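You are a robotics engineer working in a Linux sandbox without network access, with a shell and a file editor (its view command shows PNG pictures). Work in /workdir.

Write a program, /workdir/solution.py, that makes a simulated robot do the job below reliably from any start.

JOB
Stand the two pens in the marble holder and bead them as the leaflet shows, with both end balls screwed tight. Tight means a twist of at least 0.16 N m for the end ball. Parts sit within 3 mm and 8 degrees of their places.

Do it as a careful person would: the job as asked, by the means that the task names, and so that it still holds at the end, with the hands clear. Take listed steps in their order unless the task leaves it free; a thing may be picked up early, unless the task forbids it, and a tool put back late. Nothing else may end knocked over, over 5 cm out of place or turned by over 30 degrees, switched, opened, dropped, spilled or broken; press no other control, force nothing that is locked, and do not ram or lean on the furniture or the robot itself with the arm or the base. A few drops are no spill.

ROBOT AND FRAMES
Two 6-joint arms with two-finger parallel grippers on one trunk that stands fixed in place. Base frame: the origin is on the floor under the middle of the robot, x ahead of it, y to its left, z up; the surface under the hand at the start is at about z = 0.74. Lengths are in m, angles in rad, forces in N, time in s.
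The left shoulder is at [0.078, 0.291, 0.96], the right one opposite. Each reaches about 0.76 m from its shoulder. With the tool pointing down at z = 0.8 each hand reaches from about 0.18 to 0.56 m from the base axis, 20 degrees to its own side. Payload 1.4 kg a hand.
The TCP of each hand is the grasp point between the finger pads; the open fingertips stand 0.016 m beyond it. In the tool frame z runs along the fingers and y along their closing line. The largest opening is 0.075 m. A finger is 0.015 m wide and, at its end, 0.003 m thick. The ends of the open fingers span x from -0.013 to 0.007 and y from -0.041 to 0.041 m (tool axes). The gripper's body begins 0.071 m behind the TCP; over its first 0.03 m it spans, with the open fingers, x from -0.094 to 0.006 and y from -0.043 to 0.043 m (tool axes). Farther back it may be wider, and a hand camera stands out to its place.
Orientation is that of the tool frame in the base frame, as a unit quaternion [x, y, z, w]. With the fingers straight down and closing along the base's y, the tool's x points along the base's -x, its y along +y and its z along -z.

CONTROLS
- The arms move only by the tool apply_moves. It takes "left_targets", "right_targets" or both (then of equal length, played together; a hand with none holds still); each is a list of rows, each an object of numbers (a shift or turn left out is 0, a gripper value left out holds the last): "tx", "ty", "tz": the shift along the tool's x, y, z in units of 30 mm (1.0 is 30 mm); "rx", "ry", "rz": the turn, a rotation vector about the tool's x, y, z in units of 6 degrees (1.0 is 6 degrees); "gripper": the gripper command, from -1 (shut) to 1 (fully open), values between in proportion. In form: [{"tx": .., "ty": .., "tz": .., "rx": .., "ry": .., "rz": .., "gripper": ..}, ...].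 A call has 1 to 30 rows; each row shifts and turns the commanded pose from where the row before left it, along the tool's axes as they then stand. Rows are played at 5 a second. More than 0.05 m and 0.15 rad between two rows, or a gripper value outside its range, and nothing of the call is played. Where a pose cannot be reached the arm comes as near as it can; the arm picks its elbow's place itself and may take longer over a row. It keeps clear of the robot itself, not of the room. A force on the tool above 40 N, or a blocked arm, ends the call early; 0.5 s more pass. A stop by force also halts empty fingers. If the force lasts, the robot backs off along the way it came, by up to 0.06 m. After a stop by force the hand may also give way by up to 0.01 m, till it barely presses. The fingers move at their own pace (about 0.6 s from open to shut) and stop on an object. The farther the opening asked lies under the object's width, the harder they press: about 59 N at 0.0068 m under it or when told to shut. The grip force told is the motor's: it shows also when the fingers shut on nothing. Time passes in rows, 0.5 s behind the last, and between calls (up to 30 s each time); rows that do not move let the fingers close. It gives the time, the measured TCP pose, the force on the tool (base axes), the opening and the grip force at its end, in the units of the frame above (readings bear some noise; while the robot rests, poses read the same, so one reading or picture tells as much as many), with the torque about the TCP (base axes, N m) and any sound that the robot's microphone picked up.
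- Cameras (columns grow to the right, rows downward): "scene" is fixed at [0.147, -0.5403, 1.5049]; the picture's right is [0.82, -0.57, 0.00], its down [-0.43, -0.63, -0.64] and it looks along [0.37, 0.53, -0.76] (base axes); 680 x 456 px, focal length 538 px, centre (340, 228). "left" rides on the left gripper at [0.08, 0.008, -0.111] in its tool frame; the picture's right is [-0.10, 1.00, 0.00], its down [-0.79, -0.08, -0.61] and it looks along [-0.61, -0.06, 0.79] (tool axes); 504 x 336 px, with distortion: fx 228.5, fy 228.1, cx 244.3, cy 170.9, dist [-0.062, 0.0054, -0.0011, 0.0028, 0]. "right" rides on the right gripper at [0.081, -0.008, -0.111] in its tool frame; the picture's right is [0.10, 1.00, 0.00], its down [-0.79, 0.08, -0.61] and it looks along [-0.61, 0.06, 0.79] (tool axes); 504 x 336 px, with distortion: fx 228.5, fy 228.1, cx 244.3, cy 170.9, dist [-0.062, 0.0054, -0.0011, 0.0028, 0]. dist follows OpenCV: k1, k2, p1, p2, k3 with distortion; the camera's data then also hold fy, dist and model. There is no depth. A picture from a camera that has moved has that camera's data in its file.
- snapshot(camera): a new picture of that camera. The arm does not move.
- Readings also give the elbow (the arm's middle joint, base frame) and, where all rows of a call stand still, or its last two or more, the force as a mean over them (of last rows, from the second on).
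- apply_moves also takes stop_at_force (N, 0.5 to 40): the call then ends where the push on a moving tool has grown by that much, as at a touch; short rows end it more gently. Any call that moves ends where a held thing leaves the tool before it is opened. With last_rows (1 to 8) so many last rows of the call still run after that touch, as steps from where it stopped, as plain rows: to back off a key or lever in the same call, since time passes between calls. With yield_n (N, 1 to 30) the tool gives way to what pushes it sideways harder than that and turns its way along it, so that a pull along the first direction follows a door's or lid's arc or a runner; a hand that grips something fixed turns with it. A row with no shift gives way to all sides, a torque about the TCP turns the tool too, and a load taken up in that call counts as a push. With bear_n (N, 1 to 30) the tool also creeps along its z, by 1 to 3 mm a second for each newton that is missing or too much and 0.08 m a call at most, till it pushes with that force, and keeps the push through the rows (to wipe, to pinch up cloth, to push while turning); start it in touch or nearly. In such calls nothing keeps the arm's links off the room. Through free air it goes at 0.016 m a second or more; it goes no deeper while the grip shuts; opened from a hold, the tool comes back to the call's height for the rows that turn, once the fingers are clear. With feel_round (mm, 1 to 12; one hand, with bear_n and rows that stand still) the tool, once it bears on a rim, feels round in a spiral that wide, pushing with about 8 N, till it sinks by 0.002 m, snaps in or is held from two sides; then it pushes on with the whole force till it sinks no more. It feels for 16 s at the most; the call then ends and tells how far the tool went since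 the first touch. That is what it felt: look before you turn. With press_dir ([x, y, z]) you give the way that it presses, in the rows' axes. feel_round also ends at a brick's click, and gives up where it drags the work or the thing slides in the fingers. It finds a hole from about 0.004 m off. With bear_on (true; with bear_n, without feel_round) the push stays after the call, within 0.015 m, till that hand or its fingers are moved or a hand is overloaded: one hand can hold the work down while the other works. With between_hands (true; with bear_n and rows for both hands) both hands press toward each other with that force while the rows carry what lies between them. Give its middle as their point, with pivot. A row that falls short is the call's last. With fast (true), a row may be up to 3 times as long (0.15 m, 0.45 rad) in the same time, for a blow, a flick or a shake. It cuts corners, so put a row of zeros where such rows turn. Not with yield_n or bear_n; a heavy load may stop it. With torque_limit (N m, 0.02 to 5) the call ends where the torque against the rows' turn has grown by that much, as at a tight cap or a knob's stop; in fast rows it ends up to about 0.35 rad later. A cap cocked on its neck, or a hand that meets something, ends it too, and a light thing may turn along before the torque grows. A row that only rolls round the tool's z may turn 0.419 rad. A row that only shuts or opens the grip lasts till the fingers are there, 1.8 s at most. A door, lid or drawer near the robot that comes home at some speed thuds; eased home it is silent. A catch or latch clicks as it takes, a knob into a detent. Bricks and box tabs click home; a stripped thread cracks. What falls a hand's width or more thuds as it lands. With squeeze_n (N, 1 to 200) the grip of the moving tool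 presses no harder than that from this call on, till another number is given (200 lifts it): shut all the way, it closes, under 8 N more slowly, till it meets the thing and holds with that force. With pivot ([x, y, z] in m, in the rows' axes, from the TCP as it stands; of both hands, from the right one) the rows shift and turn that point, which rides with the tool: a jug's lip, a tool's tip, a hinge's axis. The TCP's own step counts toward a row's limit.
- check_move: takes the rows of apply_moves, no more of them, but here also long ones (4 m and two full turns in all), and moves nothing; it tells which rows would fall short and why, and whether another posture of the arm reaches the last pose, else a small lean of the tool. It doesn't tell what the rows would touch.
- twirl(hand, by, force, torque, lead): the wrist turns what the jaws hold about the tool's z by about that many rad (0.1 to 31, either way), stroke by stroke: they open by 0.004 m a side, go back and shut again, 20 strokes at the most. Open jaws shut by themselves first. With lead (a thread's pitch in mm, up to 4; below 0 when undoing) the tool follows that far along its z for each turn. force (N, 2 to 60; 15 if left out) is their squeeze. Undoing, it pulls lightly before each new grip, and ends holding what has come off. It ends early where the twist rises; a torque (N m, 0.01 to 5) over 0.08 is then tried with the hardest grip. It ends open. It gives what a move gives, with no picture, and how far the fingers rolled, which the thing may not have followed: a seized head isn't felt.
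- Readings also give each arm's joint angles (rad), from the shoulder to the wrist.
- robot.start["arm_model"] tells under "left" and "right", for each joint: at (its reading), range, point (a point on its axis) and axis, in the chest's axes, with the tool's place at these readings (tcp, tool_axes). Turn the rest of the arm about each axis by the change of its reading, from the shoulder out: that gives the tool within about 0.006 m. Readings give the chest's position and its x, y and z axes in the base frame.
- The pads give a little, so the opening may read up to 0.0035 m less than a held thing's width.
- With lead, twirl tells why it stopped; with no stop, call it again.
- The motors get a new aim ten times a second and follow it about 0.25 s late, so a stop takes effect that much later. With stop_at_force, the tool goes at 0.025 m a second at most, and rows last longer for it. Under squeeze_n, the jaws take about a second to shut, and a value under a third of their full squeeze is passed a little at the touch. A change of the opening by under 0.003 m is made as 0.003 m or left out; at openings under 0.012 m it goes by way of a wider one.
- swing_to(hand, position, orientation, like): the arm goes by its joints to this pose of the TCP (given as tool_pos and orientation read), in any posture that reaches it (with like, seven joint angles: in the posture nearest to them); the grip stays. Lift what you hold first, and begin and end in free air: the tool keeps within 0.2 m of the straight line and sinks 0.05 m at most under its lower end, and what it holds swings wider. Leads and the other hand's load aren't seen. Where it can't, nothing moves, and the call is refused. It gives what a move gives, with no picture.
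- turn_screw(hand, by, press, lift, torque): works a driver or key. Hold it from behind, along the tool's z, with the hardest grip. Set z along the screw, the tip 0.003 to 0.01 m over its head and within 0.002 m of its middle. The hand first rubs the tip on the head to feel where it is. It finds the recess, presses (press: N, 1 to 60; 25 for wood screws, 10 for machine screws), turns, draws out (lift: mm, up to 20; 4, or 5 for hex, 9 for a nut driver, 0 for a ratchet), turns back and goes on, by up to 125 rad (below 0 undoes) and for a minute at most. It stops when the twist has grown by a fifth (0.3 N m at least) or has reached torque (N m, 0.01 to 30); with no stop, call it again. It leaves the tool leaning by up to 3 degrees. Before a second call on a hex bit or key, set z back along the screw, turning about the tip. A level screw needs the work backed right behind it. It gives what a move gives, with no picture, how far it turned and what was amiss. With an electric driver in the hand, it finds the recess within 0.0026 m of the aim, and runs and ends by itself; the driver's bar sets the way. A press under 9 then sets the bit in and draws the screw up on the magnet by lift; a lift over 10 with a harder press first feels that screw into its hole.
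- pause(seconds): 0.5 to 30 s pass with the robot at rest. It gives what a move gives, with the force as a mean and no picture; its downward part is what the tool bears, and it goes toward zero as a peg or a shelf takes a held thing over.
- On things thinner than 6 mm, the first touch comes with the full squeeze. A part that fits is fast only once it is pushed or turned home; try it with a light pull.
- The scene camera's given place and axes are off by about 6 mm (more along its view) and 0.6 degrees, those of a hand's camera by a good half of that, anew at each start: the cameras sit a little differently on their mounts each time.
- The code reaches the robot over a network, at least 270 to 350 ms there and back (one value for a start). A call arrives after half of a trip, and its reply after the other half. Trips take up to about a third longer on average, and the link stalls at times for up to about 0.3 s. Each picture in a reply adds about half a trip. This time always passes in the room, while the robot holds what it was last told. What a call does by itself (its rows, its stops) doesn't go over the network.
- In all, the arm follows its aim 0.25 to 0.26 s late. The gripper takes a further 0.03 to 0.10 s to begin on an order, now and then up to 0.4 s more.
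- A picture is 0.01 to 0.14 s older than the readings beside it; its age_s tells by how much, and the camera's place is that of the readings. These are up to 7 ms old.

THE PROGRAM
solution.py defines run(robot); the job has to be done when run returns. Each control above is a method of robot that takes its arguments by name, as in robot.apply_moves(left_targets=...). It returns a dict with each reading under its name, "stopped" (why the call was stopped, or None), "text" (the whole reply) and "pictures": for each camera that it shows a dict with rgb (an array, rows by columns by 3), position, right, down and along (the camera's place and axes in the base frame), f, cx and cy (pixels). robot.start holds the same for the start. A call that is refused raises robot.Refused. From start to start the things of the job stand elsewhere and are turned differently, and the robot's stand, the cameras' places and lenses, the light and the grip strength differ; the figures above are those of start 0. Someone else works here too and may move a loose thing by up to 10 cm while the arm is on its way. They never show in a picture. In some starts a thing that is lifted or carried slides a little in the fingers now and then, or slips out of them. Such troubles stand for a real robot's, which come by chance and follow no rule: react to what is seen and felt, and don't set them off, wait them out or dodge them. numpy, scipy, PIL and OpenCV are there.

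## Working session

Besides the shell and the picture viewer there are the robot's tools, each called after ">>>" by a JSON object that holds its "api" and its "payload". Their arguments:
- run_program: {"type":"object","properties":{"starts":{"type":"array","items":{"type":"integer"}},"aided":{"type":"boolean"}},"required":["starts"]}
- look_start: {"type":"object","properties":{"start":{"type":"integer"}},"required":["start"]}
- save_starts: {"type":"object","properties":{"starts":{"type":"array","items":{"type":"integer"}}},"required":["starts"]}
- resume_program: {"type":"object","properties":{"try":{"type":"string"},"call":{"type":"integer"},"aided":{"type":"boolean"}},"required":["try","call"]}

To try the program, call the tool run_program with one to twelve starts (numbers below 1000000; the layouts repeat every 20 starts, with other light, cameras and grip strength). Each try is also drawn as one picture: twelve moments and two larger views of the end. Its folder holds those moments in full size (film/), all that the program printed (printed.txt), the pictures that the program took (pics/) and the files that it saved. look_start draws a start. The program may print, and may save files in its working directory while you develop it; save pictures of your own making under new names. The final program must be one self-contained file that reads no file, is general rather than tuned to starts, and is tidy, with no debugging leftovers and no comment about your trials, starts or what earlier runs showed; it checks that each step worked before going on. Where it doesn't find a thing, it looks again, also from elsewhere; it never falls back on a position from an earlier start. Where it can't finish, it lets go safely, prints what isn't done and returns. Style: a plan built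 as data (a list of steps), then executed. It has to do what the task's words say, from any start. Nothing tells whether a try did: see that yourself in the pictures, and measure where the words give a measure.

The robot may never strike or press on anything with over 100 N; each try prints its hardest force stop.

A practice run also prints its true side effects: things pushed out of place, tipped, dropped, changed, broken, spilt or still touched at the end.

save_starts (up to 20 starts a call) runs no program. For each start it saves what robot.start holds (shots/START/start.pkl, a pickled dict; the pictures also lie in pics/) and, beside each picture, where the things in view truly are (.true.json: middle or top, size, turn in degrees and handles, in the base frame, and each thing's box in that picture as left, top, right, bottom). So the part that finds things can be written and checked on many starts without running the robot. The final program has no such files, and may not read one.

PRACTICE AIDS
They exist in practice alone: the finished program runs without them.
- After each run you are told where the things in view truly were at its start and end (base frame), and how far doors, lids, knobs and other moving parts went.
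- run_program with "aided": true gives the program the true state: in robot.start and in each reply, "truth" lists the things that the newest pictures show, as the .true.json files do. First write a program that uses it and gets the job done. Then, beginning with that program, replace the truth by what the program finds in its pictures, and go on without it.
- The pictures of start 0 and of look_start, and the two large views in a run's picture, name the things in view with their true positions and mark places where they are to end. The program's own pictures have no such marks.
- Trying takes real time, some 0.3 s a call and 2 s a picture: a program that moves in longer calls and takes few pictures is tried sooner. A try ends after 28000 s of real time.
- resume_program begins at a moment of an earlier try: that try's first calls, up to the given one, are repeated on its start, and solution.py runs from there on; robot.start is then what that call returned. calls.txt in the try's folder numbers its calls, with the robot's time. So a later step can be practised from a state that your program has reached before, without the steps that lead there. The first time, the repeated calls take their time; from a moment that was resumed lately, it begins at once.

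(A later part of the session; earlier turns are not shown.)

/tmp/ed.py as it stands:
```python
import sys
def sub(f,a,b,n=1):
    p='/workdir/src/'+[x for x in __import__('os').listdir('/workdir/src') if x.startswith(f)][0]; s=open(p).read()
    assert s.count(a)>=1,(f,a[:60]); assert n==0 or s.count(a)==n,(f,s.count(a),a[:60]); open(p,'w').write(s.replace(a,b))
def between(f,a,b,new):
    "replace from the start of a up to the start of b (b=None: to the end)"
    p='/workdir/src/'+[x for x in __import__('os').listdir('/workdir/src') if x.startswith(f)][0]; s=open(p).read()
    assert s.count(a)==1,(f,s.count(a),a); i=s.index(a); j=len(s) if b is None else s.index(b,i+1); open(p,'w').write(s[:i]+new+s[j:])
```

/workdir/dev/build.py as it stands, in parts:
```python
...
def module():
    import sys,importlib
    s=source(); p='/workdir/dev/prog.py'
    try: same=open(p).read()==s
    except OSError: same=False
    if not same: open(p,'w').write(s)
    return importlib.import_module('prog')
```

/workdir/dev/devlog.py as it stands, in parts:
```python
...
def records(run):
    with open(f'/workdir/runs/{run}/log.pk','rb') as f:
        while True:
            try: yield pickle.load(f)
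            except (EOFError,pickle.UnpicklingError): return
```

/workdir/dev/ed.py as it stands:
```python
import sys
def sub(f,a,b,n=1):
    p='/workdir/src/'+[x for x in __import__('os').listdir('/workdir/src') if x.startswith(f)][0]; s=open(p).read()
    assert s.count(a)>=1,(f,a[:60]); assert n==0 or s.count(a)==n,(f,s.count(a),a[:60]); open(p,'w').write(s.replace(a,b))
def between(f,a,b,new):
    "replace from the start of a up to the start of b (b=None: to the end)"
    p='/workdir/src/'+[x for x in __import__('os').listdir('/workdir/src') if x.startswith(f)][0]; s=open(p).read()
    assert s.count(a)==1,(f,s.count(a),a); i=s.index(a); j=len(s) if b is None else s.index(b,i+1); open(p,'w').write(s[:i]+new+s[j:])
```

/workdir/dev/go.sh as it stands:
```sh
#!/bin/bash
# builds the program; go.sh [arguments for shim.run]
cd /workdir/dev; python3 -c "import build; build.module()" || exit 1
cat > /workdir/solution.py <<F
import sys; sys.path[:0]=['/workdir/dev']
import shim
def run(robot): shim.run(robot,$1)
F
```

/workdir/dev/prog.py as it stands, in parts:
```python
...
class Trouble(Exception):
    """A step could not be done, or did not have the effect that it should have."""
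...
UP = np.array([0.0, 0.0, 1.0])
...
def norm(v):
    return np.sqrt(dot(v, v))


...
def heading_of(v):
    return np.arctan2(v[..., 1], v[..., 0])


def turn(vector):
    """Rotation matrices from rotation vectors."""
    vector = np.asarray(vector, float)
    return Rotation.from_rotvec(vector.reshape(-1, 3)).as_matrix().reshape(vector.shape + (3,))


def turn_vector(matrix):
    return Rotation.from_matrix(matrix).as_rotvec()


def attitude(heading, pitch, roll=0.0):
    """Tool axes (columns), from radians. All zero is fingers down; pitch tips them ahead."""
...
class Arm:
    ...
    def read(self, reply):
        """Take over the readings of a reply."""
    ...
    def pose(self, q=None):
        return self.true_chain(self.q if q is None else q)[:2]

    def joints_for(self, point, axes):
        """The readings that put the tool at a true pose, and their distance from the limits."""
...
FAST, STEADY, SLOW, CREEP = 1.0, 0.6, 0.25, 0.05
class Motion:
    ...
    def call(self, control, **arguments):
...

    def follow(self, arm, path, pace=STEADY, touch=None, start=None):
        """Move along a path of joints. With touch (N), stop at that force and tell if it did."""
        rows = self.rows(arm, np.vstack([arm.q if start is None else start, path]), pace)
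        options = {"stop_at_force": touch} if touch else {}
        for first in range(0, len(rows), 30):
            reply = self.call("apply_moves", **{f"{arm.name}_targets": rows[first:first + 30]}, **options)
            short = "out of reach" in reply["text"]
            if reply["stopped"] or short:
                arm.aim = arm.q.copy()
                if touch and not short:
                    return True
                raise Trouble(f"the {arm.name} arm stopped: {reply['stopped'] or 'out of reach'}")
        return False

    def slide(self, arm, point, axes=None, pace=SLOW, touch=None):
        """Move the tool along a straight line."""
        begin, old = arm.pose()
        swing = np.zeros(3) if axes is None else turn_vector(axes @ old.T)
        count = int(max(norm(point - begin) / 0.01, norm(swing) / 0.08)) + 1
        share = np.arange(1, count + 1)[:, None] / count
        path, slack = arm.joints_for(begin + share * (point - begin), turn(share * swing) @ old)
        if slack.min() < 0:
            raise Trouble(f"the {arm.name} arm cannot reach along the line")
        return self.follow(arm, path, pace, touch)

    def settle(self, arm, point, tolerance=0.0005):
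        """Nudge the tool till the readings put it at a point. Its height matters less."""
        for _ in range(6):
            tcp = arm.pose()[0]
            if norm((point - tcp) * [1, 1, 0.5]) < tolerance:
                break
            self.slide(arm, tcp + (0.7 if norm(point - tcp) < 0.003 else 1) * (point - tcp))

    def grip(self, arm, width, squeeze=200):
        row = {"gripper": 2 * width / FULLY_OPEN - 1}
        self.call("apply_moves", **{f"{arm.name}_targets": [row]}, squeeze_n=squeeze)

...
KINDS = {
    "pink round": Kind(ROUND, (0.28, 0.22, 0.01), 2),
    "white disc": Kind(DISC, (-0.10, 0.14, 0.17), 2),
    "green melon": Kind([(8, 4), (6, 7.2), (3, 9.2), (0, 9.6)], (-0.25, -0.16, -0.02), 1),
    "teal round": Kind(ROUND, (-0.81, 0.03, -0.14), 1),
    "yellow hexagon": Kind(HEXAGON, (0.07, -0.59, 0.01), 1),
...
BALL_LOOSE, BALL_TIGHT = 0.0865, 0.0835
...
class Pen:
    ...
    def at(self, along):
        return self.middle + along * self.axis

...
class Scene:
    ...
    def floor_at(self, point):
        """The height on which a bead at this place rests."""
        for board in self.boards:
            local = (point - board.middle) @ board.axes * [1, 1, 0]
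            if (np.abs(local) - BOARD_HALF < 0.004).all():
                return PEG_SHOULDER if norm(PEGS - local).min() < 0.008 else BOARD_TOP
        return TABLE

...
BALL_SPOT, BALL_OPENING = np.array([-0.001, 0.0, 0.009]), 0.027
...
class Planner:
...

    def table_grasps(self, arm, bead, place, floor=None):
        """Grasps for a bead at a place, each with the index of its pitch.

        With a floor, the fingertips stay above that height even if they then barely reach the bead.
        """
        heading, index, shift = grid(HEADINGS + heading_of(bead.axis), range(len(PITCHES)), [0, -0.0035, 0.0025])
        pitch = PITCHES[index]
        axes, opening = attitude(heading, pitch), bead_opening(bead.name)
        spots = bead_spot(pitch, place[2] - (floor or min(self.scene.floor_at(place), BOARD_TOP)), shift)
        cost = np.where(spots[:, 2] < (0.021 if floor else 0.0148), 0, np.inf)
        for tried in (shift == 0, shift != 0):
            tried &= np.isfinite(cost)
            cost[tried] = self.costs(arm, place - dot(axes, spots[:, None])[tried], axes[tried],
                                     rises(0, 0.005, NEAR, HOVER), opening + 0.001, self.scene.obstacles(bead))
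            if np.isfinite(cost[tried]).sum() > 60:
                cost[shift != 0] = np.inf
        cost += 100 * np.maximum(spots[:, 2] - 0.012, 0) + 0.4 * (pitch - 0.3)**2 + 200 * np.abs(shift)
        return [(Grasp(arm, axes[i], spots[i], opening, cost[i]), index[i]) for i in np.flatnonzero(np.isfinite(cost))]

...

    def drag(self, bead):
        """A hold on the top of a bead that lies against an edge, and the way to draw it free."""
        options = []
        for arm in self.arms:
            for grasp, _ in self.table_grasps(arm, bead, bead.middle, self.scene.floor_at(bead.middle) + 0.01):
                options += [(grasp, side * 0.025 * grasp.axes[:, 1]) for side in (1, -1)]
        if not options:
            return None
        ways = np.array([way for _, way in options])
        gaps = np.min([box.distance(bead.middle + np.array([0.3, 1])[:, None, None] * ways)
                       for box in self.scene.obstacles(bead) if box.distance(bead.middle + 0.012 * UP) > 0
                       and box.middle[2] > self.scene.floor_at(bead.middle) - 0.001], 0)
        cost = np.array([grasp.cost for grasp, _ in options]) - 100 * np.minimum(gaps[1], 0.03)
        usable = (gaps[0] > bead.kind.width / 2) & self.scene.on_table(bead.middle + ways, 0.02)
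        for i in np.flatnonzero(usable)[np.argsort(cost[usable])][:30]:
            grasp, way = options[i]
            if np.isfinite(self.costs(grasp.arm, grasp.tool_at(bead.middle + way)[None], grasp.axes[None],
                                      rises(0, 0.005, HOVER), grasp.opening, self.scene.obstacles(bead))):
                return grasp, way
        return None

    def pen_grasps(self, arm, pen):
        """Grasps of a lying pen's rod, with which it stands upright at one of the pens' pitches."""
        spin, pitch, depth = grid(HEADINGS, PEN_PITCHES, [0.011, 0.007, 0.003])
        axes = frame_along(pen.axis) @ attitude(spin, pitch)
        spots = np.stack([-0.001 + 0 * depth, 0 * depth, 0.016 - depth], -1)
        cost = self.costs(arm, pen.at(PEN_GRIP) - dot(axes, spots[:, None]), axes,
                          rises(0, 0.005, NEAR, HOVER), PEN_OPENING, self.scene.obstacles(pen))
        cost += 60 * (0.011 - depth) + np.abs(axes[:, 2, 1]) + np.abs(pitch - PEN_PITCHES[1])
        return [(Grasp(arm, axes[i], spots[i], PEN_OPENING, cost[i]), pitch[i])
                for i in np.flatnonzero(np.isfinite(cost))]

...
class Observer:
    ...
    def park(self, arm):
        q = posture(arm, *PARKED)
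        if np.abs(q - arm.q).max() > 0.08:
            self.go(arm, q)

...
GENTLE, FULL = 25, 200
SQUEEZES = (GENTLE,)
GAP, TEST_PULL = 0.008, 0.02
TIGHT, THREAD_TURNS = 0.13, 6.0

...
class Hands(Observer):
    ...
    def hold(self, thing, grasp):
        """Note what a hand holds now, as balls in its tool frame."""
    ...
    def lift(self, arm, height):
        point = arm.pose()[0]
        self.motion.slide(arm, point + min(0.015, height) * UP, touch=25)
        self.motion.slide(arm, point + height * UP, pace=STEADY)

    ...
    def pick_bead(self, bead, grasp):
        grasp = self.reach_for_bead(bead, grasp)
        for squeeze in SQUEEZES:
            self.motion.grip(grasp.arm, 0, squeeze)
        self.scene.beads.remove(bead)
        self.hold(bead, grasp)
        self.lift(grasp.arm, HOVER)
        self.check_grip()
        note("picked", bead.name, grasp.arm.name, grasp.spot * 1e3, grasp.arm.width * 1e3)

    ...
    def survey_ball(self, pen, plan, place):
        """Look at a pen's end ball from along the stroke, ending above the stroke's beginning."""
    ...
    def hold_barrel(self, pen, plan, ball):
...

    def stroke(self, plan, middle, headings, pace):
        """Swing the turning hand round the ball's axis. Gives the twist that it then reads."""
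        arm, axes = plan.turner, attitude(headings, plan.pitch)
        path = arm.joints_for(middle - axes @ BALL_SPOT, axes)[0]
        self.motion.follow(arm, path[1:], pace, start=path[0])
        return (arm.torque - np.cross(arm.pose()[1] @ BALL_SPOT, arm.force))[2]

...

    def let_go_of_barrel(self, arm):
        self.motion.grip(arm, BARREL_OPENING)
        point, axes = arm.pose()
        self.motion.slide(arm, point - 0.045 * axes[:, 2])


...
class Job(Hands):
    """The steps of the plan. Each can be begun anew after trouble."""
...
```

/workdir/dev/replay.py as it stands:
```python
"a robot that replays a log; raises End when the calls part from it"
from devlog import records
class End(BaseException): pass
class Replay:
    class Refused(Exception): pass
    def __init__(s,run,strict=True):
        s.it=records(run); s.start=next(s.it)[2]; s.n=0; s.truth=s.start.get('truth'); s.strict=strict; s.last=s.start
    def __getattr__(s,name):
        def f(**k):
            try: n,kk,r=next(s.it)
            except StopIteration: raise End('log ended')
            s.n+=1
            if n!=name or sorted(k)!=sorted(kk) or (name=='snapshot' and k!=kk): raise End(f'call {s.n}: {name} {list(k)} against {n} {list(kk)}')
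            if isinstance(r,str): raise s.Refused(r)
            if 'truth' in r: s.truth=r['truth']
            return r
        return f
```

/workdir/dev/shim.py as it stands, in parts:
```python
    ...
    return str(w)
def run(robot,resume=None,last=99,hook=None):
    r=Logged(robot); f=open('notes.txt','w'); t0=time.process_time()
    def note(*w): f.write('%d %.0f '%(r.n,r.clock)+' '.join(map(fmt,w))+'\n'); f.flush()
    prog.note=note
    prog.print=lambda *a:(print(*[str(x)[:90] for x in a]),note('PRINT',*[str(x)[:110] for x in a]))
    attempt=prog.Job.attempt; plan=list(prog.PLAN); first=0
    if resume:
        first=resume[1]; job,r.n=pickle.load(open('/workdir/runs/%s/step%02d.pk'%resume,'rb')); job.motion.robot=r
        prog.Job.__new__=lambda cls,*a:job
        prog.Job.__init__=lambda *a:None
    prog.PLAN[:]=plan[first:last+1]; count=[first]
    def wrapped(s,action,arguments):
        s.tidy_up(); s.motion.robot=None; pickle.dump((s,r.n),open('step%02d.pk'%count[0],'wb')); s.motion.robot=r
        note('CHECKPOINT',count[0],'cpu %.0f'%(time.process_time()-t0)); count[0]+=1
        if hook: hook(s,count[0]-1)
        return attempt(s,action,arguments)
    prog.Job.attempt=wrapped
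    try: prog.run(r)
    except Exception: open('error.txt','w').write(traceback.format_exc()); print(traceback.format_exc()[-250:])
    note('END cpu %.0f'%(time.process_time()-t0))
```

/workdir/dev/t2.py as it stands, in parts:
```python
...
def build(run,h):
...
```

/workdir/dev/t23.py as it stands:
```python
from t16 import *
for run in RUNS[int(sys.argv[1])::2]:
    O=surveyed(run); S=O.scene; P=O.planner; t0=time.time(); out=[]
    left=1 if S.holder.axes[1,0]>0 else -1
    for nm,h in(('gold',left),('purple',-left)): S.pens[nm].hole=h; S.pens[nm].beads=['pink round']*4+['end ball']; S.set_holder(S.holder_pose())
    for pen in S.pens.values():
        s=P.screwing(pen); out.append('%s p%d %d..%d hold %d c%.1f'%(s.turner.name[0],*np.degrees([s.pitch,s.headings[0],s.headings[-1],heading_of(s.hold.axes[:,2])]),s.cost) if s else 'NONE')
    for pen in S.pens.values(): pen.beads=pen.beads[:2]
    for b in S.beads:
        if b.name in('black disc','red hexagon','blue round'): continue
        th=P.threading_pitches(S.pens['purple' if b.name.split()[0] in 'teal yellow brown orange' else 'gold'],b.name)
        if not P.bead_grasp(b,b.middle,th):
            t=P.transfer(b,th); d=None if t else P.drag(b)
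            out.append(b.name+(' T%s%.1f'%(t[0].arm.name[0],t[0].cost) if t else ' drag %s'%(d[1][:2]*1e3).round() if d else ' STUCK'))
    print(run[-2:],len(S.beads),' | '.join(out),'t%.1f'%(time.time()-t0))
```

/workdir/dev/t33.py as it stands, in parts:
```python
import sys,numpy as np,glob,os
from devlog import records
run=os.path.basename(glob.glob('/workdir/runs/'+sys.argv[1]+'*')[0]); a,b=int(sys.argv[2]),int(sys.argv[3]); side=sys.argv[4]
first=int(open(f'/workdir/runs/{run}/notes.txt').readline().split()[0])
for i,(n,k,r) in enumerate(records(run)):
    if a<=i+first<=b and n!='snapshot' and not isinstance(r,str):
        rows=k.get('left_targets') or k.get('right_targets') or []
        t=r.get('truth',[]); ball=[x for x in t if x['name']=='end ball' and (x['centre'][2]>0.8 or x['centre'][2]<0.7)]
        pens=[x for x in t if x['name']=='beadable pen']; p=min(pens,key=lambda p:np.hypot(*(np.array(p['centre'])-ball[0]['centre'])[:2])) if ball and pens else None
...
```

```bash
cd /workdir/dev; cat > /tmp/e1.py <<'EOF'
from ed import *
sub('p7','for squeeze in SQUEEZES:','for squeeze in (GENTLE, FULL):')
sub('p7','SQUEEZES = (GENTLE,)\n','')
between('p1','    def follow(self','    def slide(','''    def follow(self, arm, path, pace=STEADY, start=None, **limits):
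        """Move along a path of joints. Stop at a limit of force or torque, and tell if it did."""
        rows = self.rows(arm, np.vstack([arm.q if start is None else start, path]), pace)
        limits = {name: value for name, value in limits.items() if value}
        for first in range(0, len(rows), 30):
            reply = self.call("apply_moves", **{f"{arm.name}_targets": rows[first:first + 30]}, **limits)
            short = "out of reach" in reply["text"]
            if reply["stopped"] or short:
                note("stopped", reply["stopped"])
                arm.aim = arm.q.copy()
                if limits and not short:
                    return True
                raise Trouble(f"the {arm.name} arm stopped: {reply['stopped'] or 'out of reach'}")
        return False

''')
sub('p1','return self.follow(arm, path, pace, touch)','return self.follow(arm, path, pace, stop_at_force=touch)')
between('p7','    def stroke(self','    def let_go_of_barrel','''    def stroke(self, plan, middle, heading, pace, twist=None):
        """Swing the turning hand round the ball's axis to a heading. Tells if a twist stopped it."""
        arm, centre = plan.turner, plan.headings.mean()
        now = centre + heading_of(arm.pose()[1][:, 1] @ turn((centre + np.pi / 2) * UP))
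        axes = attitude(np.linspace(now, heading, int(abs(heading - now) / 0.08) + 2), plan.pitch)
        path = arm.joints_for(middle - axes @ BALL_SPOT, axes)[0]
        return self.motion.follow(arm, path[1:], pace, start=path[0], torque_limit=twist)

    def screw_down(self, pen, plan):
        """Hold a pen's barrel and turn its end ball, stroke by stroke, till it is tight."""
        arm, motion, (first, last) = plan.turner, self.motion, plan.headings[[0, -1]]
        self.park(plan.hold.arm)
        ball = self.survey_ball(pen, plan, pen.at(BALL_LOOSE))
        self.hold_barrel(pen, plan, ball)
        motion.grip(arm, BALL_OPENING)
        top = self.survey_ball(pen, plan, ball.middle).middle
        axes = attitude(first, plan.pitch)
        motion.slide(arm, top - axes @ BALL_SPOT, axes, touch=12)
        turns = tight = 0
        while tight < 3:
            if turns > THREAD_TURNS + 2:
                raise Trouble(f"the {pen.name} pen's end ball does not get tight")
            middle = top - (BALL_LOOSE - BALL_TIGHT) * min(turns / THREAD_TURNS, 1) * UP
            motion.settle(arm, middle - axes @ BALL_SPOT, 0.0008)
            motion.grip(arm, 0, FULL)
            width, begun = arm.width, arm.pose()[1]
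            stopped = self.stroke(plan, middle, last, STEADY, TIGHT)
            turned = norm(turn_vector(arm.pose()[1] @ begun.T))
            note("stroke", turns, stopped, np.degrees(turned), width * 1e3, arm.width * 1e3, arm.force, arm.torque[2], plan.hold.arm.torque[2])
            motion.grip(arm, BALL_OPENING)
            if abs(width - KINDS["end ball"].width + 0.001) > 0.003:
                raise Trouble(f"the {arm.name} hand missed the {pen.name} pen's end ball")
            turns += turned / (2 * np.pi)
            tight = tight + 1 if stopped else 0
            self.stroke(plan, middle, first, FAST)
        self.lift(arm, 0.03)
        self.let_go_of_barrel(plan.hold.arm)

''')
sub('p7','TIGHT, THREAD_TURNS = 0.13, 6.0','TIGHT, THREAD_TURNS = 0.18, 6.0')
EOF
python3 /tmp/e1.py
cat > /tmp/e2.py <<'EOF'
s=open('/workdir/dev/shim.py').read()
s=s.replace("    prog.Job.attempt=wrapped\n","""    prog.Job.attempt=wrapped
    snap=prog.Job.snap
    def snapped(s,arm):
        v=snap(s,arm); who=sys._getframe(1)
        while who.f_code.co_name.startswith('<'): who=who.f_back
        if cases and who.f_code.co_name not in('survey','look','reach_for'):
            class P(pickle.Pickler):
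                def persistent_id(p,o): return 0 if (isinstance(o,prog.View) and o is not v) or o is r else None
            P(open('case%04d.pk'%r.n,'wb')).dump(dict(job=s,view=v,who=who.f_code.co_name,step=plan[count[0]-1][2:],truth=r.truth))
        return v
    prog.Job.snap=snapped
""").replace("hook=None):","hook=None,cases=True):")
open('/workdir/dev/shim.py','w').write(s)
EOF
python3 /tmp/e2.py; cat devlog.py; ./go.sh "resume=('041_start9',12),last=13"
```

```text
import pickle,os
class Logged:
    "records every call for offline replay"
    def __init__(s,robot):
        s._r=robot; s.start=robot.start; s.Refused=robot.Refused; s._f=open('log.pk','wb'); s.n=0; s.clock=0; s.last=robot.start; s._put(('start',{},robot.start))
    def _put(s,x): pickle.dump(x,s._f); s._f.flush()
    def __getattr__(s,name):
        def f(**k):
            s.n+=1
            try: r=getattr(s._r,name)(**k)
            except s._r.Refused as e: s._put((name,k,str(e))); raise
            s._put((name,k,r))
            s.clock=r.get('clock',s.clock)
            if 'truth' in r: s.truth=r['truth']
            return r
        return f
def records(run):
    with open(f'/workdir/runs/{run}/log.pk','rb') as f:
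        while True:
            try: yield pickle.load(f)
            except (EOFError,pickle.UnpicklingError): return
```

```bash
cd /workdir/dev; sed -i "s/s.last=robot.start; s._put/s.last=robot.start; s.truth=robot.start.get('truth'); s._put/" devlog.py; grep -n "truth" devlog.py
```

```text
5:        s._r=robot; s.start=robot.start; s.Refused=robot.Refused; s._f=open('log.pk','wb'); s.n=0; s.clock=0; s.last=robot.start; s.truth=robot.start.get('truth'); s._put(('start',{},robot.start))
14:            if 'truth' in r: s.truth=r['truth']
```

>>> {"api": "resume_program", "payload": {"try": "041_start9", "call": 446, "aided": true}}

```text
start 9: the program ran to its end; ended at 1252 s after 215 calls; force stops 0; side effects: none; picture: runs/044_start9/film.png
truly, at the start (base frame, m): marble pen holder middle [0.381, 0.04, 0.768], turned -77.0 degrees; beadable pen middle [0.238, -0.005, 0.758], turned -175.0 degrees; round bead middle [0.331, -0.297, 0.748], turned -131.0 degrees; disc bead middle [0.325, 0.218, 0.759], turned -90.0 degrees; melon bead middle [0.194, -0.133, 0.748], turned -151.0 degrees; disc bead middle [0.264, -0.163, 0.759], turned -90.0 degrees; round bead middle [0.36, 0.27, 0.748], turned -108.0 degrees; beadable pen middle [0.291, -0.001, 0.758], turned 5.0 degrees; round bead middle [0.438, 0.184, 0.758], turned -54.0 degrees; hexagon bead middle [0.195, -0.047, 0.748], turned -151.0 degrees; barrel bead middle [0.221, 0.138, 0.748], turned -94.0 degrees; hexagon bead middle [0.402, -0.096, 0.748], turned 161.0 degrees; end ball middle [0.424, 0.259, 0.749], turned -52.0 degrees; end ball middle [0.462, 0.058, 0.749], turned 151.0 degrees; pen rest middle [0.262, 0.026, 0.747], turned -86.0 degrees; spare bead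 middle [0.265, 0.162, 0.763], turned -90.0 degrees
truly, at the end (base frame, m): marble pen holder middle [0.381, 0.04, 0.768], turned -77.0 degrees; beadable pen middle [0.374, 0.075, 0.827], turned -7.0 degrees; round bead middle [0.375, 0.075, 0.892], turned -23.0 degrees; disc bead middle [0.374, 0.075, 0.856], turned -22.0 degrees; melon bead middle [0.375, 0.075, 0.868], turned -102.0 degrees; disc bead middle [0.375, 0.075, 0.88], turned -51.0 degrees; round bead middle [0.374, 0.075, 0.844], turned -48.0 degrees; beadable pen middle [0.388, 0.005, 0.827], turned -19.0 degrees; round bead middle [0.387, 0.006, 0.844], turned 27.0 degrees; hexagon bead middle [0.386, 0.006, 0.86], turned -81.0 degrees; barrel bead middle [0.386, 0.006, 0.876], turned -3.0 degrees; hexagon bead middle [0.385, 0.006, 0.892], turned -156.0 degrees; end ball middle [0.424, 0.259, 0.749], turned -52.0 degrees; end ball middle [0.375, 0.075, 0.909], turned 115.0 degrees; letter tile middle [0.278, -0.49, 0.769], turned -90.0 degrees; letter tile middle [0.232, -0.49, 0.769], turned -90.0 degrees
Both pens stand beaded in the holder, with their end balls tight.
```

```bash
cd /workdir/dev; cat ../runs/044_start9/notes.txt | cut -c1-170; ls ../runs/044_start9 | head -40; tail -5 ../runs/044_start9/calls.txt | cut -c1-300
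```

```text
446 0 CHECKPOINT 12 cpu 0
446 0 STEP thread gold end ball
452 802 examined end ball [0.456 0.064 0.75] [0 0 1] 0.0437 2
469 829 picked end ball left [-0.6 0 8.5] 13.3
469 829 watched 0.33 0 -89.9 1
474 838 bead end ball left 1 0.652 0.656 [0.118 0.161 -0.192]
474 838 rod left 0.478 0.547
474 838 bead end ball right 0.438 0.667 1 [1.4 -1 -2.2]
474 838 rod right 0 0.518
474 838 line up [0.5 2.9 -0.3]
477 840 bead end ball left 1 0.656 0.625 [0.118 0.162 -0.192]
477 840 rod left 1.43 0.544
477 840 bead end ball right 0.438 0.649 1 [1.8 -1.7 -1.6]
477 840 rod right 0.072 0.523
477 840 line up [0.8 2.9 0.3]
480 842 bead end ball left 1 0.647 0.625 [0.122 0.272 -0.314]
480 842 rod left 2.07 0.531
480 842 bead end ball right 0.438 0.65 1 [1.7 -1.5 -1.9]
480 842 rod right 0.156 0.522
480 842 line up [1.4 0.3 0.9]
483 846 before [0.4 -0 -5.5]
484 847 stopped stopped in row 2 (left hand): the force on the tool changed by as much as was asked; the commanded pose now lies on the row's line, as far along as the to
484 847 lowered 8.95 [-3.5 2.5 -0.4] [0.3 0.2 -7]
486 848 pull left [0.467 0.667 0.133 0.533 0.2 0.8] [1 1 0.8 1 1 1]
487 848 pull right [0.267 0 0.467 0 0.6 0.733] [1 1 1 1 1 1]
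491 852 bead end ball left 1 0.638 0.656 [0.082 0.175 -0.206]
491 852 rod left -1.05 0.544
491 852 bead end ball right 0.438 0.661 1 [1.7 -1.5 -1.9]
491 852 rod right 1.94 0.531
491 852 line up [-2.8 -0.6 -0.7]
494 854 bead end ball left 1 0.652 0.625 [0.08 0.127 -0.151]
494 854 rod left -1.16 0.552
494 854 bead end ball right 0.438 0.673 0.929 [1.4 -0.8 -2.8]
494 854 rod right 2.01 0.532
494 854 line up [-0.5 -1.5 0.9]
497 856 bead end ball left 1 0.657 0.625 [0.009 0.179 -0.206]
497 856 rod left -1.11 0.555
497 856 bead end ball right 0.438 0.679 1 [1.6 -1.4 -2]
497 856 rod right 1.95 0.527
497 856 line up [0.7 1.5 -0.4]
501 861 before [0.1 0 -5.1]
502 862 lowered 3.17 [-3.3 2.4 2.4] [0.8 -0.5 -12.8]
504 864 pull left [0.867 1 0.933 1 1 1] [1 0.333 0 0.533 0 0.6]
505 864 pull right [0.867 1 0.867 1 0.533 1] [1 0 0 0 0.4 0]
510 870 bead end ball right 1 0.632 1 [-0.6 1.5 -2.5]
510 870 CHECKPOINT 13 cpu 2
510 870 STEP tighten gold
514 878 track [1.2 0.8 -3.8] 0.542
516 882 bead end ball left 1 0.723 1 [-1.7 1.6 -0.6]
518 886 bead end ball left 1 0.689 1 [0.9 2.3 -0.5]
520 889 bead end ball left 1 0.621 1 [0.9 2.1 0.9]
520 889 ball at [365.2 81.9 914.2] [-1.3 2.3 0.7]
524 898 barrel -0.444 0.471
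527 902 holding 10.1 [0 1.3 2.1]
530 909 bead end ball left 0.312 0.684 1 [2.8 -1.3 0.2]
532 913 bead end ball left 1 0.698 0.938 [-0.497 0.805 -0.505]
534 916 bead end ball left 1 0.6 0.906 [-0.075 0.957 0.158]
534 916 ball at [367.8 80.9 914.4] [2.6 -0.9 0.2]
538 928 stroke 0 False 130 13.4 13.4 [3 -2.3 0.8] 0.05 -0.04
545 947 stroke 0.362 False 129 13.4 13.4 [2.9 -1.8 1.7] 0.04 -0.04
552 965 stroke 0.721 False 129 13.5 13.5 [-4 5.4 -0.1] 0.07 -0.02
558 982 stroke 1.08 False 129 13.4 13.4 [3 -2.8 -0.6] 0.03 0.02
564 999 stroke 1.44 False 129 13.5 13.4 [6.1 -3.9 0.8] 0.03 -0.08
569 1015 stroke 1.8 False 129 13.8 13.8 [3.1 -2.2 0.1] 0.06 0.03
575 1032 stroke 2.15 False 130 13.6 13.6 [3.1 -3.1 1] 0.09 -0.02
581 1049 stroke 2.52 False 129 13.4 13.4 [3.5 -2.7 2.3] -0.01 0
586 1065 stroke 2.87 False 129 13.5 13.5 [-2.8 1.5 -0.2] 0.04 -0.04
593 1082 stroke 3.23 False 129 13.5 13.5 [-2.9 2.1 0.1] 0.04 0.01
600 1100 stroke 3.59 False 129 13.4 13.4 [2.2 -3 2.3] 0.04 -0.01
608 1120 stroke 3.95 False 129 13.6 13.6 [2.9 -3.2 1.5] 0.01 -0.02
613 1136 stroke 4.31 False 129 13.8 13.8 [2.8 -2.9 -0.4] 0.02 0
619 1154 stroke 4.67 False 129 13.5 13.5 [3.5 -2.9 2.1] 0.03 -0.04
624 1170 stroke 5.02 False 130 13.4 13.4 [3.6 -3.1 1.6] 0.08 -0.01
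630 1187 stroke 5.38 False 129 13.5 13.5 [2.4 -1.6 0.4] 0.03 -0.02
637 1209 stroke 5.74 False 129 13.4 13.4 [3.1 -2.2 -0.7] 0.16 -0.08
643 1221 stopped stopped in row 4 (left hand): the torque grew by the amount asked; the commanded pose is now the measured one
643 1221 stroke 6.1 True 9.36 13.4 13.4 [1.3 0 0.9] -0.07 0.04
649 1229 stopped stopped in row 5 (left hand): the torque grew by the amount asked; the commanded pose is now the measured one
649 1229 stroke 6.13 True 13.1 13.6 13.4 [5.2 -2.4 2] -0.09 0.04
653 1235 stopped stopped in row 5 (left hand): the torque grew by the amount asked; the commanded pose is now the measured one
653 1235 stroke 6.16 True 15.1 13.8 13.4 [4.6 -1 1] -0.05 0
659 1244 PRINT Both pens stand beaded in the holder, with their end balls tight.
661 1252 END cpu 5
calls.txt
case0473.pk
case0474.pk
case0476.pk
case0477.pk
case0479.pk
case0480.pk
case0486.pk
case0487.pk
case0490.pk
case0491.pk
case0493.pk
case0494.pk
case0496.pk
case0497.pk
case0504.pk
case0505.pk
case0510.pk
case0516.pk
case0518.pk
case0520.pk
case0524.pk
case0530.pk
case0532.pk
case0534.pk
film
film.png
log.pk
notes.txt
pics
printed.txt
solution.py
step12.pk
step13.pk
657 1240.7 s apply_moves
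658 1241.9 s apply_moves
659 1244.0 s apply_moves
660 1247.2 s apply_moves
661 1252.3 s apply_moves
```

```bash
cd /workdir/dev; python3 t33.py 044 624 660 left | cut -c1-220; python3 - <<'EOF'
from devlog import records
for i,(n,k,r) in enumerate(records('044_start9')):
    if i+446 in (641,642,643,648,652): print(i+446,n,{a:b for a,b in k.items() if 'targets' not in a},r['text'][:900].replace('\n',' | '),'\n')
EOF
```

```text
624 L 4  1169.8 [0.3715, 0.0736, 0.9237] [3.6, -3.1, 1.6] 0.08 0.0134 [([0.374, 0.077, 0.909], 24.0, 1)] ([0.374, 0.076, 0.827], 0.0, 1)
625 L 1 G-0.3 1171.5 [0.3714, 0.0737, 0.9233] [-0.1, 0.1, 0.5] 0.01 0.0274 [([0.374, 0.077, 0.909], 24.0, 1)] ([0.374, 0.076, 0.827], 0.0, 1)
626 L 21  1176.5 [0.3736, 0.0721, 0.9252] [5.8, -2.7, 0.8] -0.05 0.0274 [([0.374, 0.077, 0.909], 24.0, 1)] ([0.374, 0.076, 0.827], 0.0, 1)
627 L 1  1177.5 [0.374, 0.0726, 0.9243] [-0.9, -0.2, -0.2] 0.02 0.0274 [([0.374, 0.077, 0.909], 24.0, 1)] ([0.374, 0.076, 0.827], 0.0, 1)
628 L 1 G-1.0 1178.8 [0.3738, 0.0727, 0.924] [2.0, -1.3, 2.5] -0.01 0.0135 [([0.374, 0.077, 0.909], 24.0, 1)] ([0.374, 0.076, 0.827], 0.0, 1)
629 L 30  1185.6 [0.371, 0.0732, 0.9235] [6.6, -4.6, 2.8] 0.02 0.0135 [([0.374, 0.077, 0.909], -92.0, 1)] ([0.374, 0.076, 0.827], -1.0, 1)
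630 L 4  1187.2 [0.3711, 0.0735, 0.9233] [2.4, -1.6, 0.4] 0.03 0.0135 [([0.374, 0.077, 0.909], -105.0, 1)] ([0.373, 0.076, 0.827], -1.0, 1)
631 L 1 G-0.3 1188.5 [0.3719, 0.0739, 0.9232] [-1.2, 1.3, -0.3] 0.01 0.0265 [([0.374, 0.077, 0.909], -105.0, 1)] ([0.373, 0.076, 0.827], -1.0, 1)
632 L 21  1193.5 [0.3741, 0.0732, 0.9232] [6.8, -4.5, 0.9] -0.03 0.0265 [([0.374, 0.077, 0.909], -105.0, 1)] ([0.374, 0.076, 0.827], -1.0, 1)
633 L 1  1194.6 [0.3738, 0.0731, 0.923] [1.7, -1.6, -0.4] -0.01 0.0265 [([0.374, 0.077, 0.909], -105.0, 1)] ([0.374, 0.076, 0.827], -1.0, 1)
634 L 1  1195.6 [0.3747, 0.0718, 0.9243] [-2.0, 0.6, -1.8] -0.03 0.0265 [([0.374, 0.077, 0.909], -105.0, 1)] ([0.374, 0.076, 0.827], -1.0, 1)
635 L 1 G-1.0 1197.2 [0.3747, 0.0723, 0.9242] [-0.5, 0.3, 0.9] -0.01 0.0134 [([0.374, 0.076, 0.909], -105.0, 1)] ([0.374, 0.075, 0.827], -1.0, 1)
636 L 30  1206.5 [0.3704, 0.0718, 0.9234] [-1.3, 1.3, 0.6] 0.19 0.0134 [([0.373, 0.076, 0.909], 139.0, 0)] ([0.373, 0.075, 0.827], -4.0, 0)
637 L 4  1208.9 [0.3705, 0.0719, 0.9238] [3.1, -2.2, -0.7] 0.16 0.0134 [([0.373, 0.076, 0.909], 127.0, 0)] ([0.373, 0.075, 0.827], -6.0, 0)
638 L 1 G-0.3 1210.5 [0.3705, 0.072, 0.9233] [0.2, 0.1, -0.6] 0.02 0.0274 [([0.373, 0.076, 0.909], 127.0, 0)] ([0.373, 0.075, 0.827], -6.0, 0)
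639 L 21  1215.5 [0.3728, 0.0725, 0.9243] [2.0, -1.0, 0.6] 0.0 0.0274 [([0.374, 0.076, 0.909], 127.0, 0)] ([0.374, 0.075, 0.827], -6.0, 0)
640 L 1  1216.6 [0.3738, 0.0717, 0.9251] [-2.3, 1.2, -0.6] -0.02 0.0274 [([0.374, 0.076, 0.909], 127.0, 0)] ([0.374, 0.075, 0.827], -6.0, 0)
641 L 1  1217.6 [0.3744, 0.0721, 0.9241] [-4.0, 1.9, -0.4] 0.02 0.0274 [([0.374, 0.076, 0.909], 127.0, 0)] ([0.374, 0.075, 0.827], -6.0, 0)
642 L 1 G-1.0 1218.8 [0.3742, 0.072, 0.9238] [-0.6, -1.5, 1.6] -0.03 0.0134 [([0.374, 0.076, 0.909], 127.0, 0)] ([0.374, 0.075, 0.827], -6.0, 0)
643 L 30  1220.8 [0.3741, 0.0717, 0.9238] [1.3, 0.0, 0.9] -0.07 0.0134 [([0.374, 0.076, 0.909], 119.0, 1)] ([0.374, 0.075, 0.827], -7.0, 1)
644 L 1 G-0.3 1222.1 [0.3741, 0.0721, 0.9236] [2.1, -0.4, -0.4] -0.03 0.0274 [([0.374, 0.076, 0.909], 119.0, 1)] ([0.374, 0.075, 0.827], -7.0, 1)
645 L 3  1223.6 [0.3733, 0.0714, 0.9243] [6.5, -3.5, -0.4] -0.03 0.0274 [([0.374, 0.076, 0.909], 119.0, 1)] ([0.374, 0.075, 0.827], -7.0, 1)
646 L 1  1224.6 [0.3737, 0.0719, 0.9238] [-1.4, 1.5, 0.2] -0.03 0.0274 [([0.374, 0.076, 0.909], 119.0, 1)] ([0.374, 0.075, 0.827], -7.0, 1)
647 L 1  1225.6 [0.3748, 0.0723, 0.9244] [-3.2, 1.6, -0.4] -0.02 0.0274 [([0.374, 0.076, 0.909], 119.0, 1)] ([0.374, 0.075, 0.827], -7.0, 1)
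648 L 1 G-1.0 1226.9 [0.3748, 0.0724, 0.9241] [-0.3, 0.6, -0.2] 0.0 0.0136 [([0.374, 0.076, 0.909], 119.0, 1)] ([0.374, 0.075, 0.827], -7.0, 1)
649 L 30  1229.1 [0.3746, 0.0714, 0.924] [5.2, -2.4, 2.0] -0.09 0.0134 [([0.374, 0.076, 0.909], 117.0, 1)] ([0.374, 0.075, 0.827], -7.0, 1)
650 L 1 G-0.3 1230.3 [0.3745, 0.0719, 0.9236] [3.1, -2.1, 0.7] -0.02 0.0274 [([0.374, 0.076, 0.909], 117.0, 1)] ([0.374, 0.075, 0.827], -7.0, 1)
651 L 3  1231.8 [0.3745, 0.0718, 0.924] [-0.1, -0.3, -0.3] -0.05 0.0274 [([0.374, 0.076, 0.909], 117.0, 1)] ([0.374, 0.075, 0.827], -7.0, 1)
652 L 1 G-1.0 1233.0 [0.3747, 0.0714, 0.9244] [1.0, -1.6, 0.7] 0.0 0.0138 [([0.375, 0.075, 0.909], 117.0, 1)] ([0.374, 0.075, 0.827], -7.0, 1)
653 L 30  1235.4 [0.3741, 0.071, 0.9242] [4.6, -1.0, 1.0] -0.05 0.0134 [([0.375, 0.076, 0.909], 115.0, 1)] ([0.374, 0.075, 0.827], -7.0, 1)
654 L 1 G-0.3 1236.7 [0.374, 0.0714, 0.9239] [2.9, -0.5, 1.9] -0.04 0.0274 [([0.375, 0.076, 0.909], 115.0, 1)] ([0.374, 0.075, 0.827], -7.0, 1)
655 L 3  1238.1 [0.3738, 0.071, 0.924] [2.6, -1.8, 0.9] -0.03 0.0274 [([0.375, 0.076, 0.909], 115.0, 1)] ([0.374, 0.075, 0.827], -7.0, 1)
656 L 3  1239.6 [0.3747, 0.0703, 0.9382] [-1.1, 1.5, -1.1] -0.04 0.0274 [([0.375, 0.076, 0.909], 115.0, 1)] ([0.374, 0.075, 0.827], -7.0, 1)
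657 L 1  1240.7 [0.3729, 0.0713, 0.9534] [-5.0, 3.3, -3.4] -0.07 0.0274 [([0.375, 0.076, 0.909], 115.0, 1)] ([0.374, 0.075, 0.827], -7.0, 1)
658 R 1 G-0.3 1241.9 [0.3737, 0.0711, 0.954] [-2.0, 0.5, -1.7] -0.07 0.0274 [([0.375, 0.075, 0.909], 115.0, 1)] ([0.374, 0.075, 0.827], -7.0, 1)
659 R 6  1244.0 [0.3737, 0.0711, 0.954] [-0.7, -0.3, -0.9] 0.0 0.0274 [([0.375, 0.075, 0.909], 115.0, 1)] ([0.374, 0.075, 0.827], -7.0, 1)
660 L 12  1247.2 [0.2793, 0.399, 1.0551] [3.0, 0.7, 2.5] 0.05 0.0274 [([0.375, 0.075, 0.909], 115.0, 1)] ([0.374, 0.075, 0.827], -7.0, 1)
641 apply_moves {} clock: 1217.6 | left_tool_pos: [0.3744, 0.0721, 0.9241] | left_orientation: [-0.215, 0.976, -0.025, 0.002] | left_wrist_force: [-4.0, 1.9, -0.4] | left_wrist_torque: [0.0, -0.01, 0.02] | left_gripper_width: 0.0274 | left_grasp_force: 0.2 | left_joint angles: [0.518, 0.522, 0.0, 1.388, 1.196, 1.536, 0.953] | left_elbow: [0.1921, 0.2251, 1.1892] | right_tool_pos: [0.3708, 0.0687, 0.8194] | right_orientation: [-0.341, 0.72, 0.241, 0.554] | right_wrist_force: [-0.3, 0.5, -0.1] | right_wrist_torque: [0.0, -0.02, 0.02] | right_gripper_width: 0.0101 | right_grasp_force: 52.8 | right_joint angles: [0.881, 0.674, 0.0, 2.395, -1.225, 1.599, -0.024] | right_elbow: [0.177, -0.1569, 1.1658] | left joints allow a turn about the tool's z of: [2.967, -1.047] | chest position: [0.0001, -0.0002, 0.9599] | chest axes: [[1.0, 0.0, 0.0], [0.0, 1.0, 0.0], [0.0, 0.0, 1.0]] 

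642 apply_moves {'squeeze_n': 200} clock: 1218.8 | left_tool_pos: [0.3742, 0.072, 0.9238] | left_orientation: [-0.215, 0.976, -0.025, 0.002] | left_wrist_force: [-0.6, -1.5, 1.6] | left_mean force: [0.58, -0.8, 0.8] | left_wrist_torque: [0.04, 0.04, -0.03] | left_gripper_width: 0.0134 | left_grasp_force: 52.7 | left_joint angles: [0.52, 0.522, 0.0, 1.389, 1.194, 1.536, 0.953] | left_elbow: [0.1921, 0.2251, 1.1892] | right_tool_pos: [0.3708, 0.0687, 0.8193] | right_orientation: [-0.341, 0.72, 0.241, 0.554] | right_wrist_force: [-0.6, -0.1, 0.7] | right_mean force: [-0.5, 0.46, 0.06] | right_wrist_torque: [0.0, -0.01, -0.02] | right_gripper_width: 0.0101 | right_grasp_force: 53.1 | right_joint angles: [0.881, 0.674, 0.0, 2.395, -1.225, 1.599, -0.024] | right_elbow: [0.177, -0.1569, 1.1658] | left joints allow a turn about the tool's z of: [3.142, -1.047] | chest position: [0.0001, -0.0002, 0.9599] | chest axes: [[1.0, 0.0, 0.0], [0.0, 1.0, 0.0], [0.0, 0.0, 1.0]] 

643 apply_moves {'torque_limit': 0.18} clock: 1220.8 | left_tool_pos: [0.3741, 0.0717, 0.9238] | left_orientation: [-0.135, 0.99, -0.029, 0.001] | left_wrist_force: [1.3, 0.0, 0.9] | left_wrist_torque: [-0.02, 0.01, -0.07] | left_gripper_width: 0.0134 | left_grasp_force: 52.6 | left_joint angles: [0.529, 0.545, 0.0, 1.356, 1.204, 1.525, 0.799] | left_elbow: [0.1952, 0.221, 1.186] | right_tool_pos: [0.3707, 0.0689, 0.8194] | right_orientation: [-0.34, 0.72, 0.242, 0.555] | right_wrist_force: [-1.1, 0.2, 0.1] | right_wrist_torque: [0.01, 0.06, 0.04] | right_gripper_width: 0.0101 | right_grasp_force: 53.2 | right_joint angles: [0.883, 0.674, 0.0, 2.395, -1.225, 1.599, -0.023] | right_elbow: [0.177, -0.1569, 1.1658] | left joints allow a turn about the tool's z of: [2.967, -1.222] | chest position: [0.0001, -0.0002,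 0.9599] | chest axes: [[1.0, 0.0, 0.0], [0.0, 1.0, 0.0], [0.0, 0.0, 1.0]] | stopped in row 4 (left hand): the torque grew by the amount asked; the commande 

648 apply_moves {'squeeze_n': 200} clock: 1226.9 | left_tool_pos: [0.3748, 0.0724, 0.9241] | left_orientation: [-0.228, 0.973, -0.028, -0.001] | left_wrist_force: [-0.3, 0.6, -0.2] | left_mean force: [-0.46, 0.14, 0.41] | left_wrist_torque: [0.02, -0.04, 0.0] | left_gripper_width: 0.0136 | left_grasp_force: 53.3 | left_joint angles: [0.513, 0.52, 0.0, 1.395, 1.192, 1.527, 0.976] | left_elbow: [0.1921, 0.226, 1.1889] | right_tool_pos: [0.3707, 0.0688, 0.8194] | right_orientation: [-0.34, 0.72, 0.242, 0.554] | right_wrist_force: [0.2, 0.4, 0.2] | right_mean force: [-0.12, 0.4, 0.22] | right_wrist_torque: [-0.01, 0.03, -0.02] | right_gripper_width: 0.0101 | right_grasp_force: 52.9 | right_joint angles: [0.883, 0.674, 0.0, 2.395, -1.225, 1.599, -0.021] | right_elbow: [0.177, -0.1569, 1.1658] | left joints allow a turn about the tool's z of: [3.142, -1.047] | chest position: [0.0001, -0.0002, 0.9599] | chest axes: [[1.0, 0.0, 0.0], [0.0, 1.0, 0.0], [0.0, 0.0, 1.0]] 

652 apply_moves {'squeeze_n': 200} clock: 1233.0 | left_tool_pos: [0.3747, 0.0714, 0.9244] | left_orientation: [-0.228, 0.973, -0.031, -0.005] | left_wrist_force: [1.0, -1.6, 0.7] | left_mean force: [-0.55, -0.3, 0.3] | left_wrist_torque: [-0.01, 0.05, 0.0] | left_gripper_width: 0.0138 | left_grasp_force: 53.0 | left_joint angles: [0.513, 0.524, 0.0, 1.388, 1.197, 1.518, 0.974] | left_elbow: [0.1931, 0.2251, 1.189] | right_tool_pos: [0.3705, 0.069, 0.8195] | right_orientation: [-0.339, 0.721, 0.243, 0.554] | right_wrist_force: [-0.1, 0.4, -0.5] | right_mean force: [-0.04, 0.04, 0.05] | right_wrist_torque: [0.07, -0.02, -0.02] | right_gripper_width: 0.0101 |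 right_grasp_force: 52.8 | right_joint angles: [0.883, 0.674, 0.0, 2.395, -1.225, 1.6, -0.017] | right_elbow: [0.177, -0.1569, 1.1658] | left joints allow a turn about the tool's z of: [3.142, -1.047] | chest position: [0.0001, -0.0002, 0.9599] | chest axes: [[1.0, 0.0, 0.0], [0.0, 1.0, 0.0], [0.0, 0.0, 1.0]] 
```

```bash
cd /workdir/dev; cat t16.py | head -30; sed -i 's/; d=None if t else P.drag(b)//; s/ else . drag %s.%(d\[1\]\[:2\]\*1e3).round() if d else/ else/' t23.py; cat > /tmp/e1.py <<'EOF'
from ed import *
between('p5','    def drag(self, bead):','    def pen_grasps(','')
sub('p5','''    def table_grasps(self, arm, bead, place, floor=None):
        """Grasps for a bead at a place, each with the index of its pitch.

        With a floor, the fingertips stay above that height even if they then barely reach the bead.
        """''','''    def table_grasps(self, arm, bead, place):
        """Grasps for a bead at a place, each with the index of its pitch."""''')
sub('p5','place[2] - (floor or min(self.scene.floor_at(place), BOARD_TOP))','place[2] - min(self.scene.floor_at(place), BOARD_TOP)')
sub('p5','(0.021 if floor else 0.0148)','0.0148')
EOF
python3 /tmp/e1.py; python3 -c "import build; build.module()"; (timeout 560 python3 t23.py 0 > /tmp/o0 2>&1 &) ; timeout 560 python3 t23.py 1 > /tmp/o1 2>&1; sleep 5; cat /tmp/o0 /tmp/o1 | sort
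```

```text
from sv import *
from replay import *
def surveyed(run):
    f=f'/workdir/tmp/obs_{run}.pk'
    if os.path.exists(f): O=pickle.load(open(f,'rb')); return O
    O=Observer(Replay(run)); O.survey(); O.motion.robot=None; pickle.dump(O,open(f,'wb')); return O
if __name__=='__main__':
  for run in RUNS[int(sys.argv[1])::2]:
    O=surveyed(run); S=O.scene; P=O.planner; t0=time.time(); out=[]
    left=1 if S.holder.axes[1,0]>0 else -1
    for n,h in(('gold',left),('purple',-left)):
        pen=S.pens.pop(n); g=P.pen_grasp(pen,h); out.append('%s %.1f'%(g.arm.name[0],g.cost) if g else 'NONE'); pen.hole=h; S.pens[n]=pen; S.set_holder(S.holder_pose())
    for n,names in(('gold',['pink round','white disc','green melon','white disc','pink round']),('purple',['teal round','yellow hexagon','brown barrel','orange hexagon']),('gold',['end ball']),('purple',['end ball'])):
        pen=S.pens[n]
        for name in names:
            b=[b for b in S.beads if b.name==name]
            if not b: out.append('?'+name); continue
            b=b[0]; th=[P.threading_pitches(a,pen,name) for a in O.arms]; g=P.bead_grasp(b,th)
            out.append('%s%d %.1f'%(g.arm.name[0],np.degrees(np.arccos(-g.axes[2,2])*np.sign(-g.axes[2,0]))+.5,g.cost) if g else 'NONE'+str(b.middle[:2])); S.beads.remove(b); pen.beads.append(name)
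    print(run[-2:],'|'.join(out),'t%.1f'%(time.time()-t0))
40 14 l p29 29..-100 hold 59 c1.6 | l p50 20..-90 hold 50 c2.0 t4.9
41 14 l p10 29..-100 hold 20 c1.2 | r p20 100..-29 hold -10 c1.5 t7.9
42 14 l p20 25..-105 hold 20 c1.5 | r p20 95..-35 hold 0 c1.4 | teal round Tl1.4 t6.8
43 14 r p50 80..-25 hold -70 c2.3 | r p29 90..-35 hold -80 c1.8 t3.7
44 14 r p50 80..-20 hold -59 c2.2 | r p40 100..-29 hold -59 c1.7 t3.7
45 14 r p10 65..-65 hold -20 c1.0 | NONE | white disc Tl0.0 | teal round Tl0.0 | brown barrel Tl0.0 | end ball Tl0.0 t4.2
46 14 l p50 10..-80 hold 40 c2.3 | l p59 5..-80 hold 90 c3.1 t3.4
47 14 r p29 95..-35 hold -10 c1.5 | r p50 85..-35 hold -59 c1.9 t3.7
48 14 l p40 20..-80 hold 40 c2.1 | l p50 5..-65 hold 29 c2.9 t3.9
49 14 l p0 25..-105 hold 50 c1.1 | l p10 20..-110 hold 20 c1.1 t6.5
50 14 r p29 100..-29 hold -80 c1.8 | r p10 105..-25 hold -29 c1.5 | green melon Tr0.4 t8.3
51 14 r p50 95..-20 hold -50 c1.9 | r p29 70..-14 hold 0 c2.3 t4.2
52 14 r p10 100..-29 hold -29 c1.2 | r p10 90..-40 hold 10 c1.5 t5.7
53 14 l p0 25..-105 hold 20 c0.9 | l p20 35..-95 hold 50 c1.4 t5.6
54 14 l p10 40..-90 hold 59 c1.2 | l p29 35..-90 hold 20 c1.6 t4.9
55 14 l p0 29..-100 hold 40 c1.0 | l p10 35..-95 hold 40 c1.1 t7.1
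56 14 l p50 5..-80 hold 29 c2.5 | l p50 5..-75 hold 50 c2.8 t3.3
57 14 r p29 95..-35 hold -29 c1.5 | r p20 90..-40 hold 0 c1.4 t4.0
58 14 r p29 85..-25 hold -29 c1.8 | r p29 85..-45 hold 0 c1.6 | end ball STUCK t4.7
59 14 r p59 70..-20 hold -80 c2.7 | r p50 75..-29 hold -59 c2.2 t3.3
```

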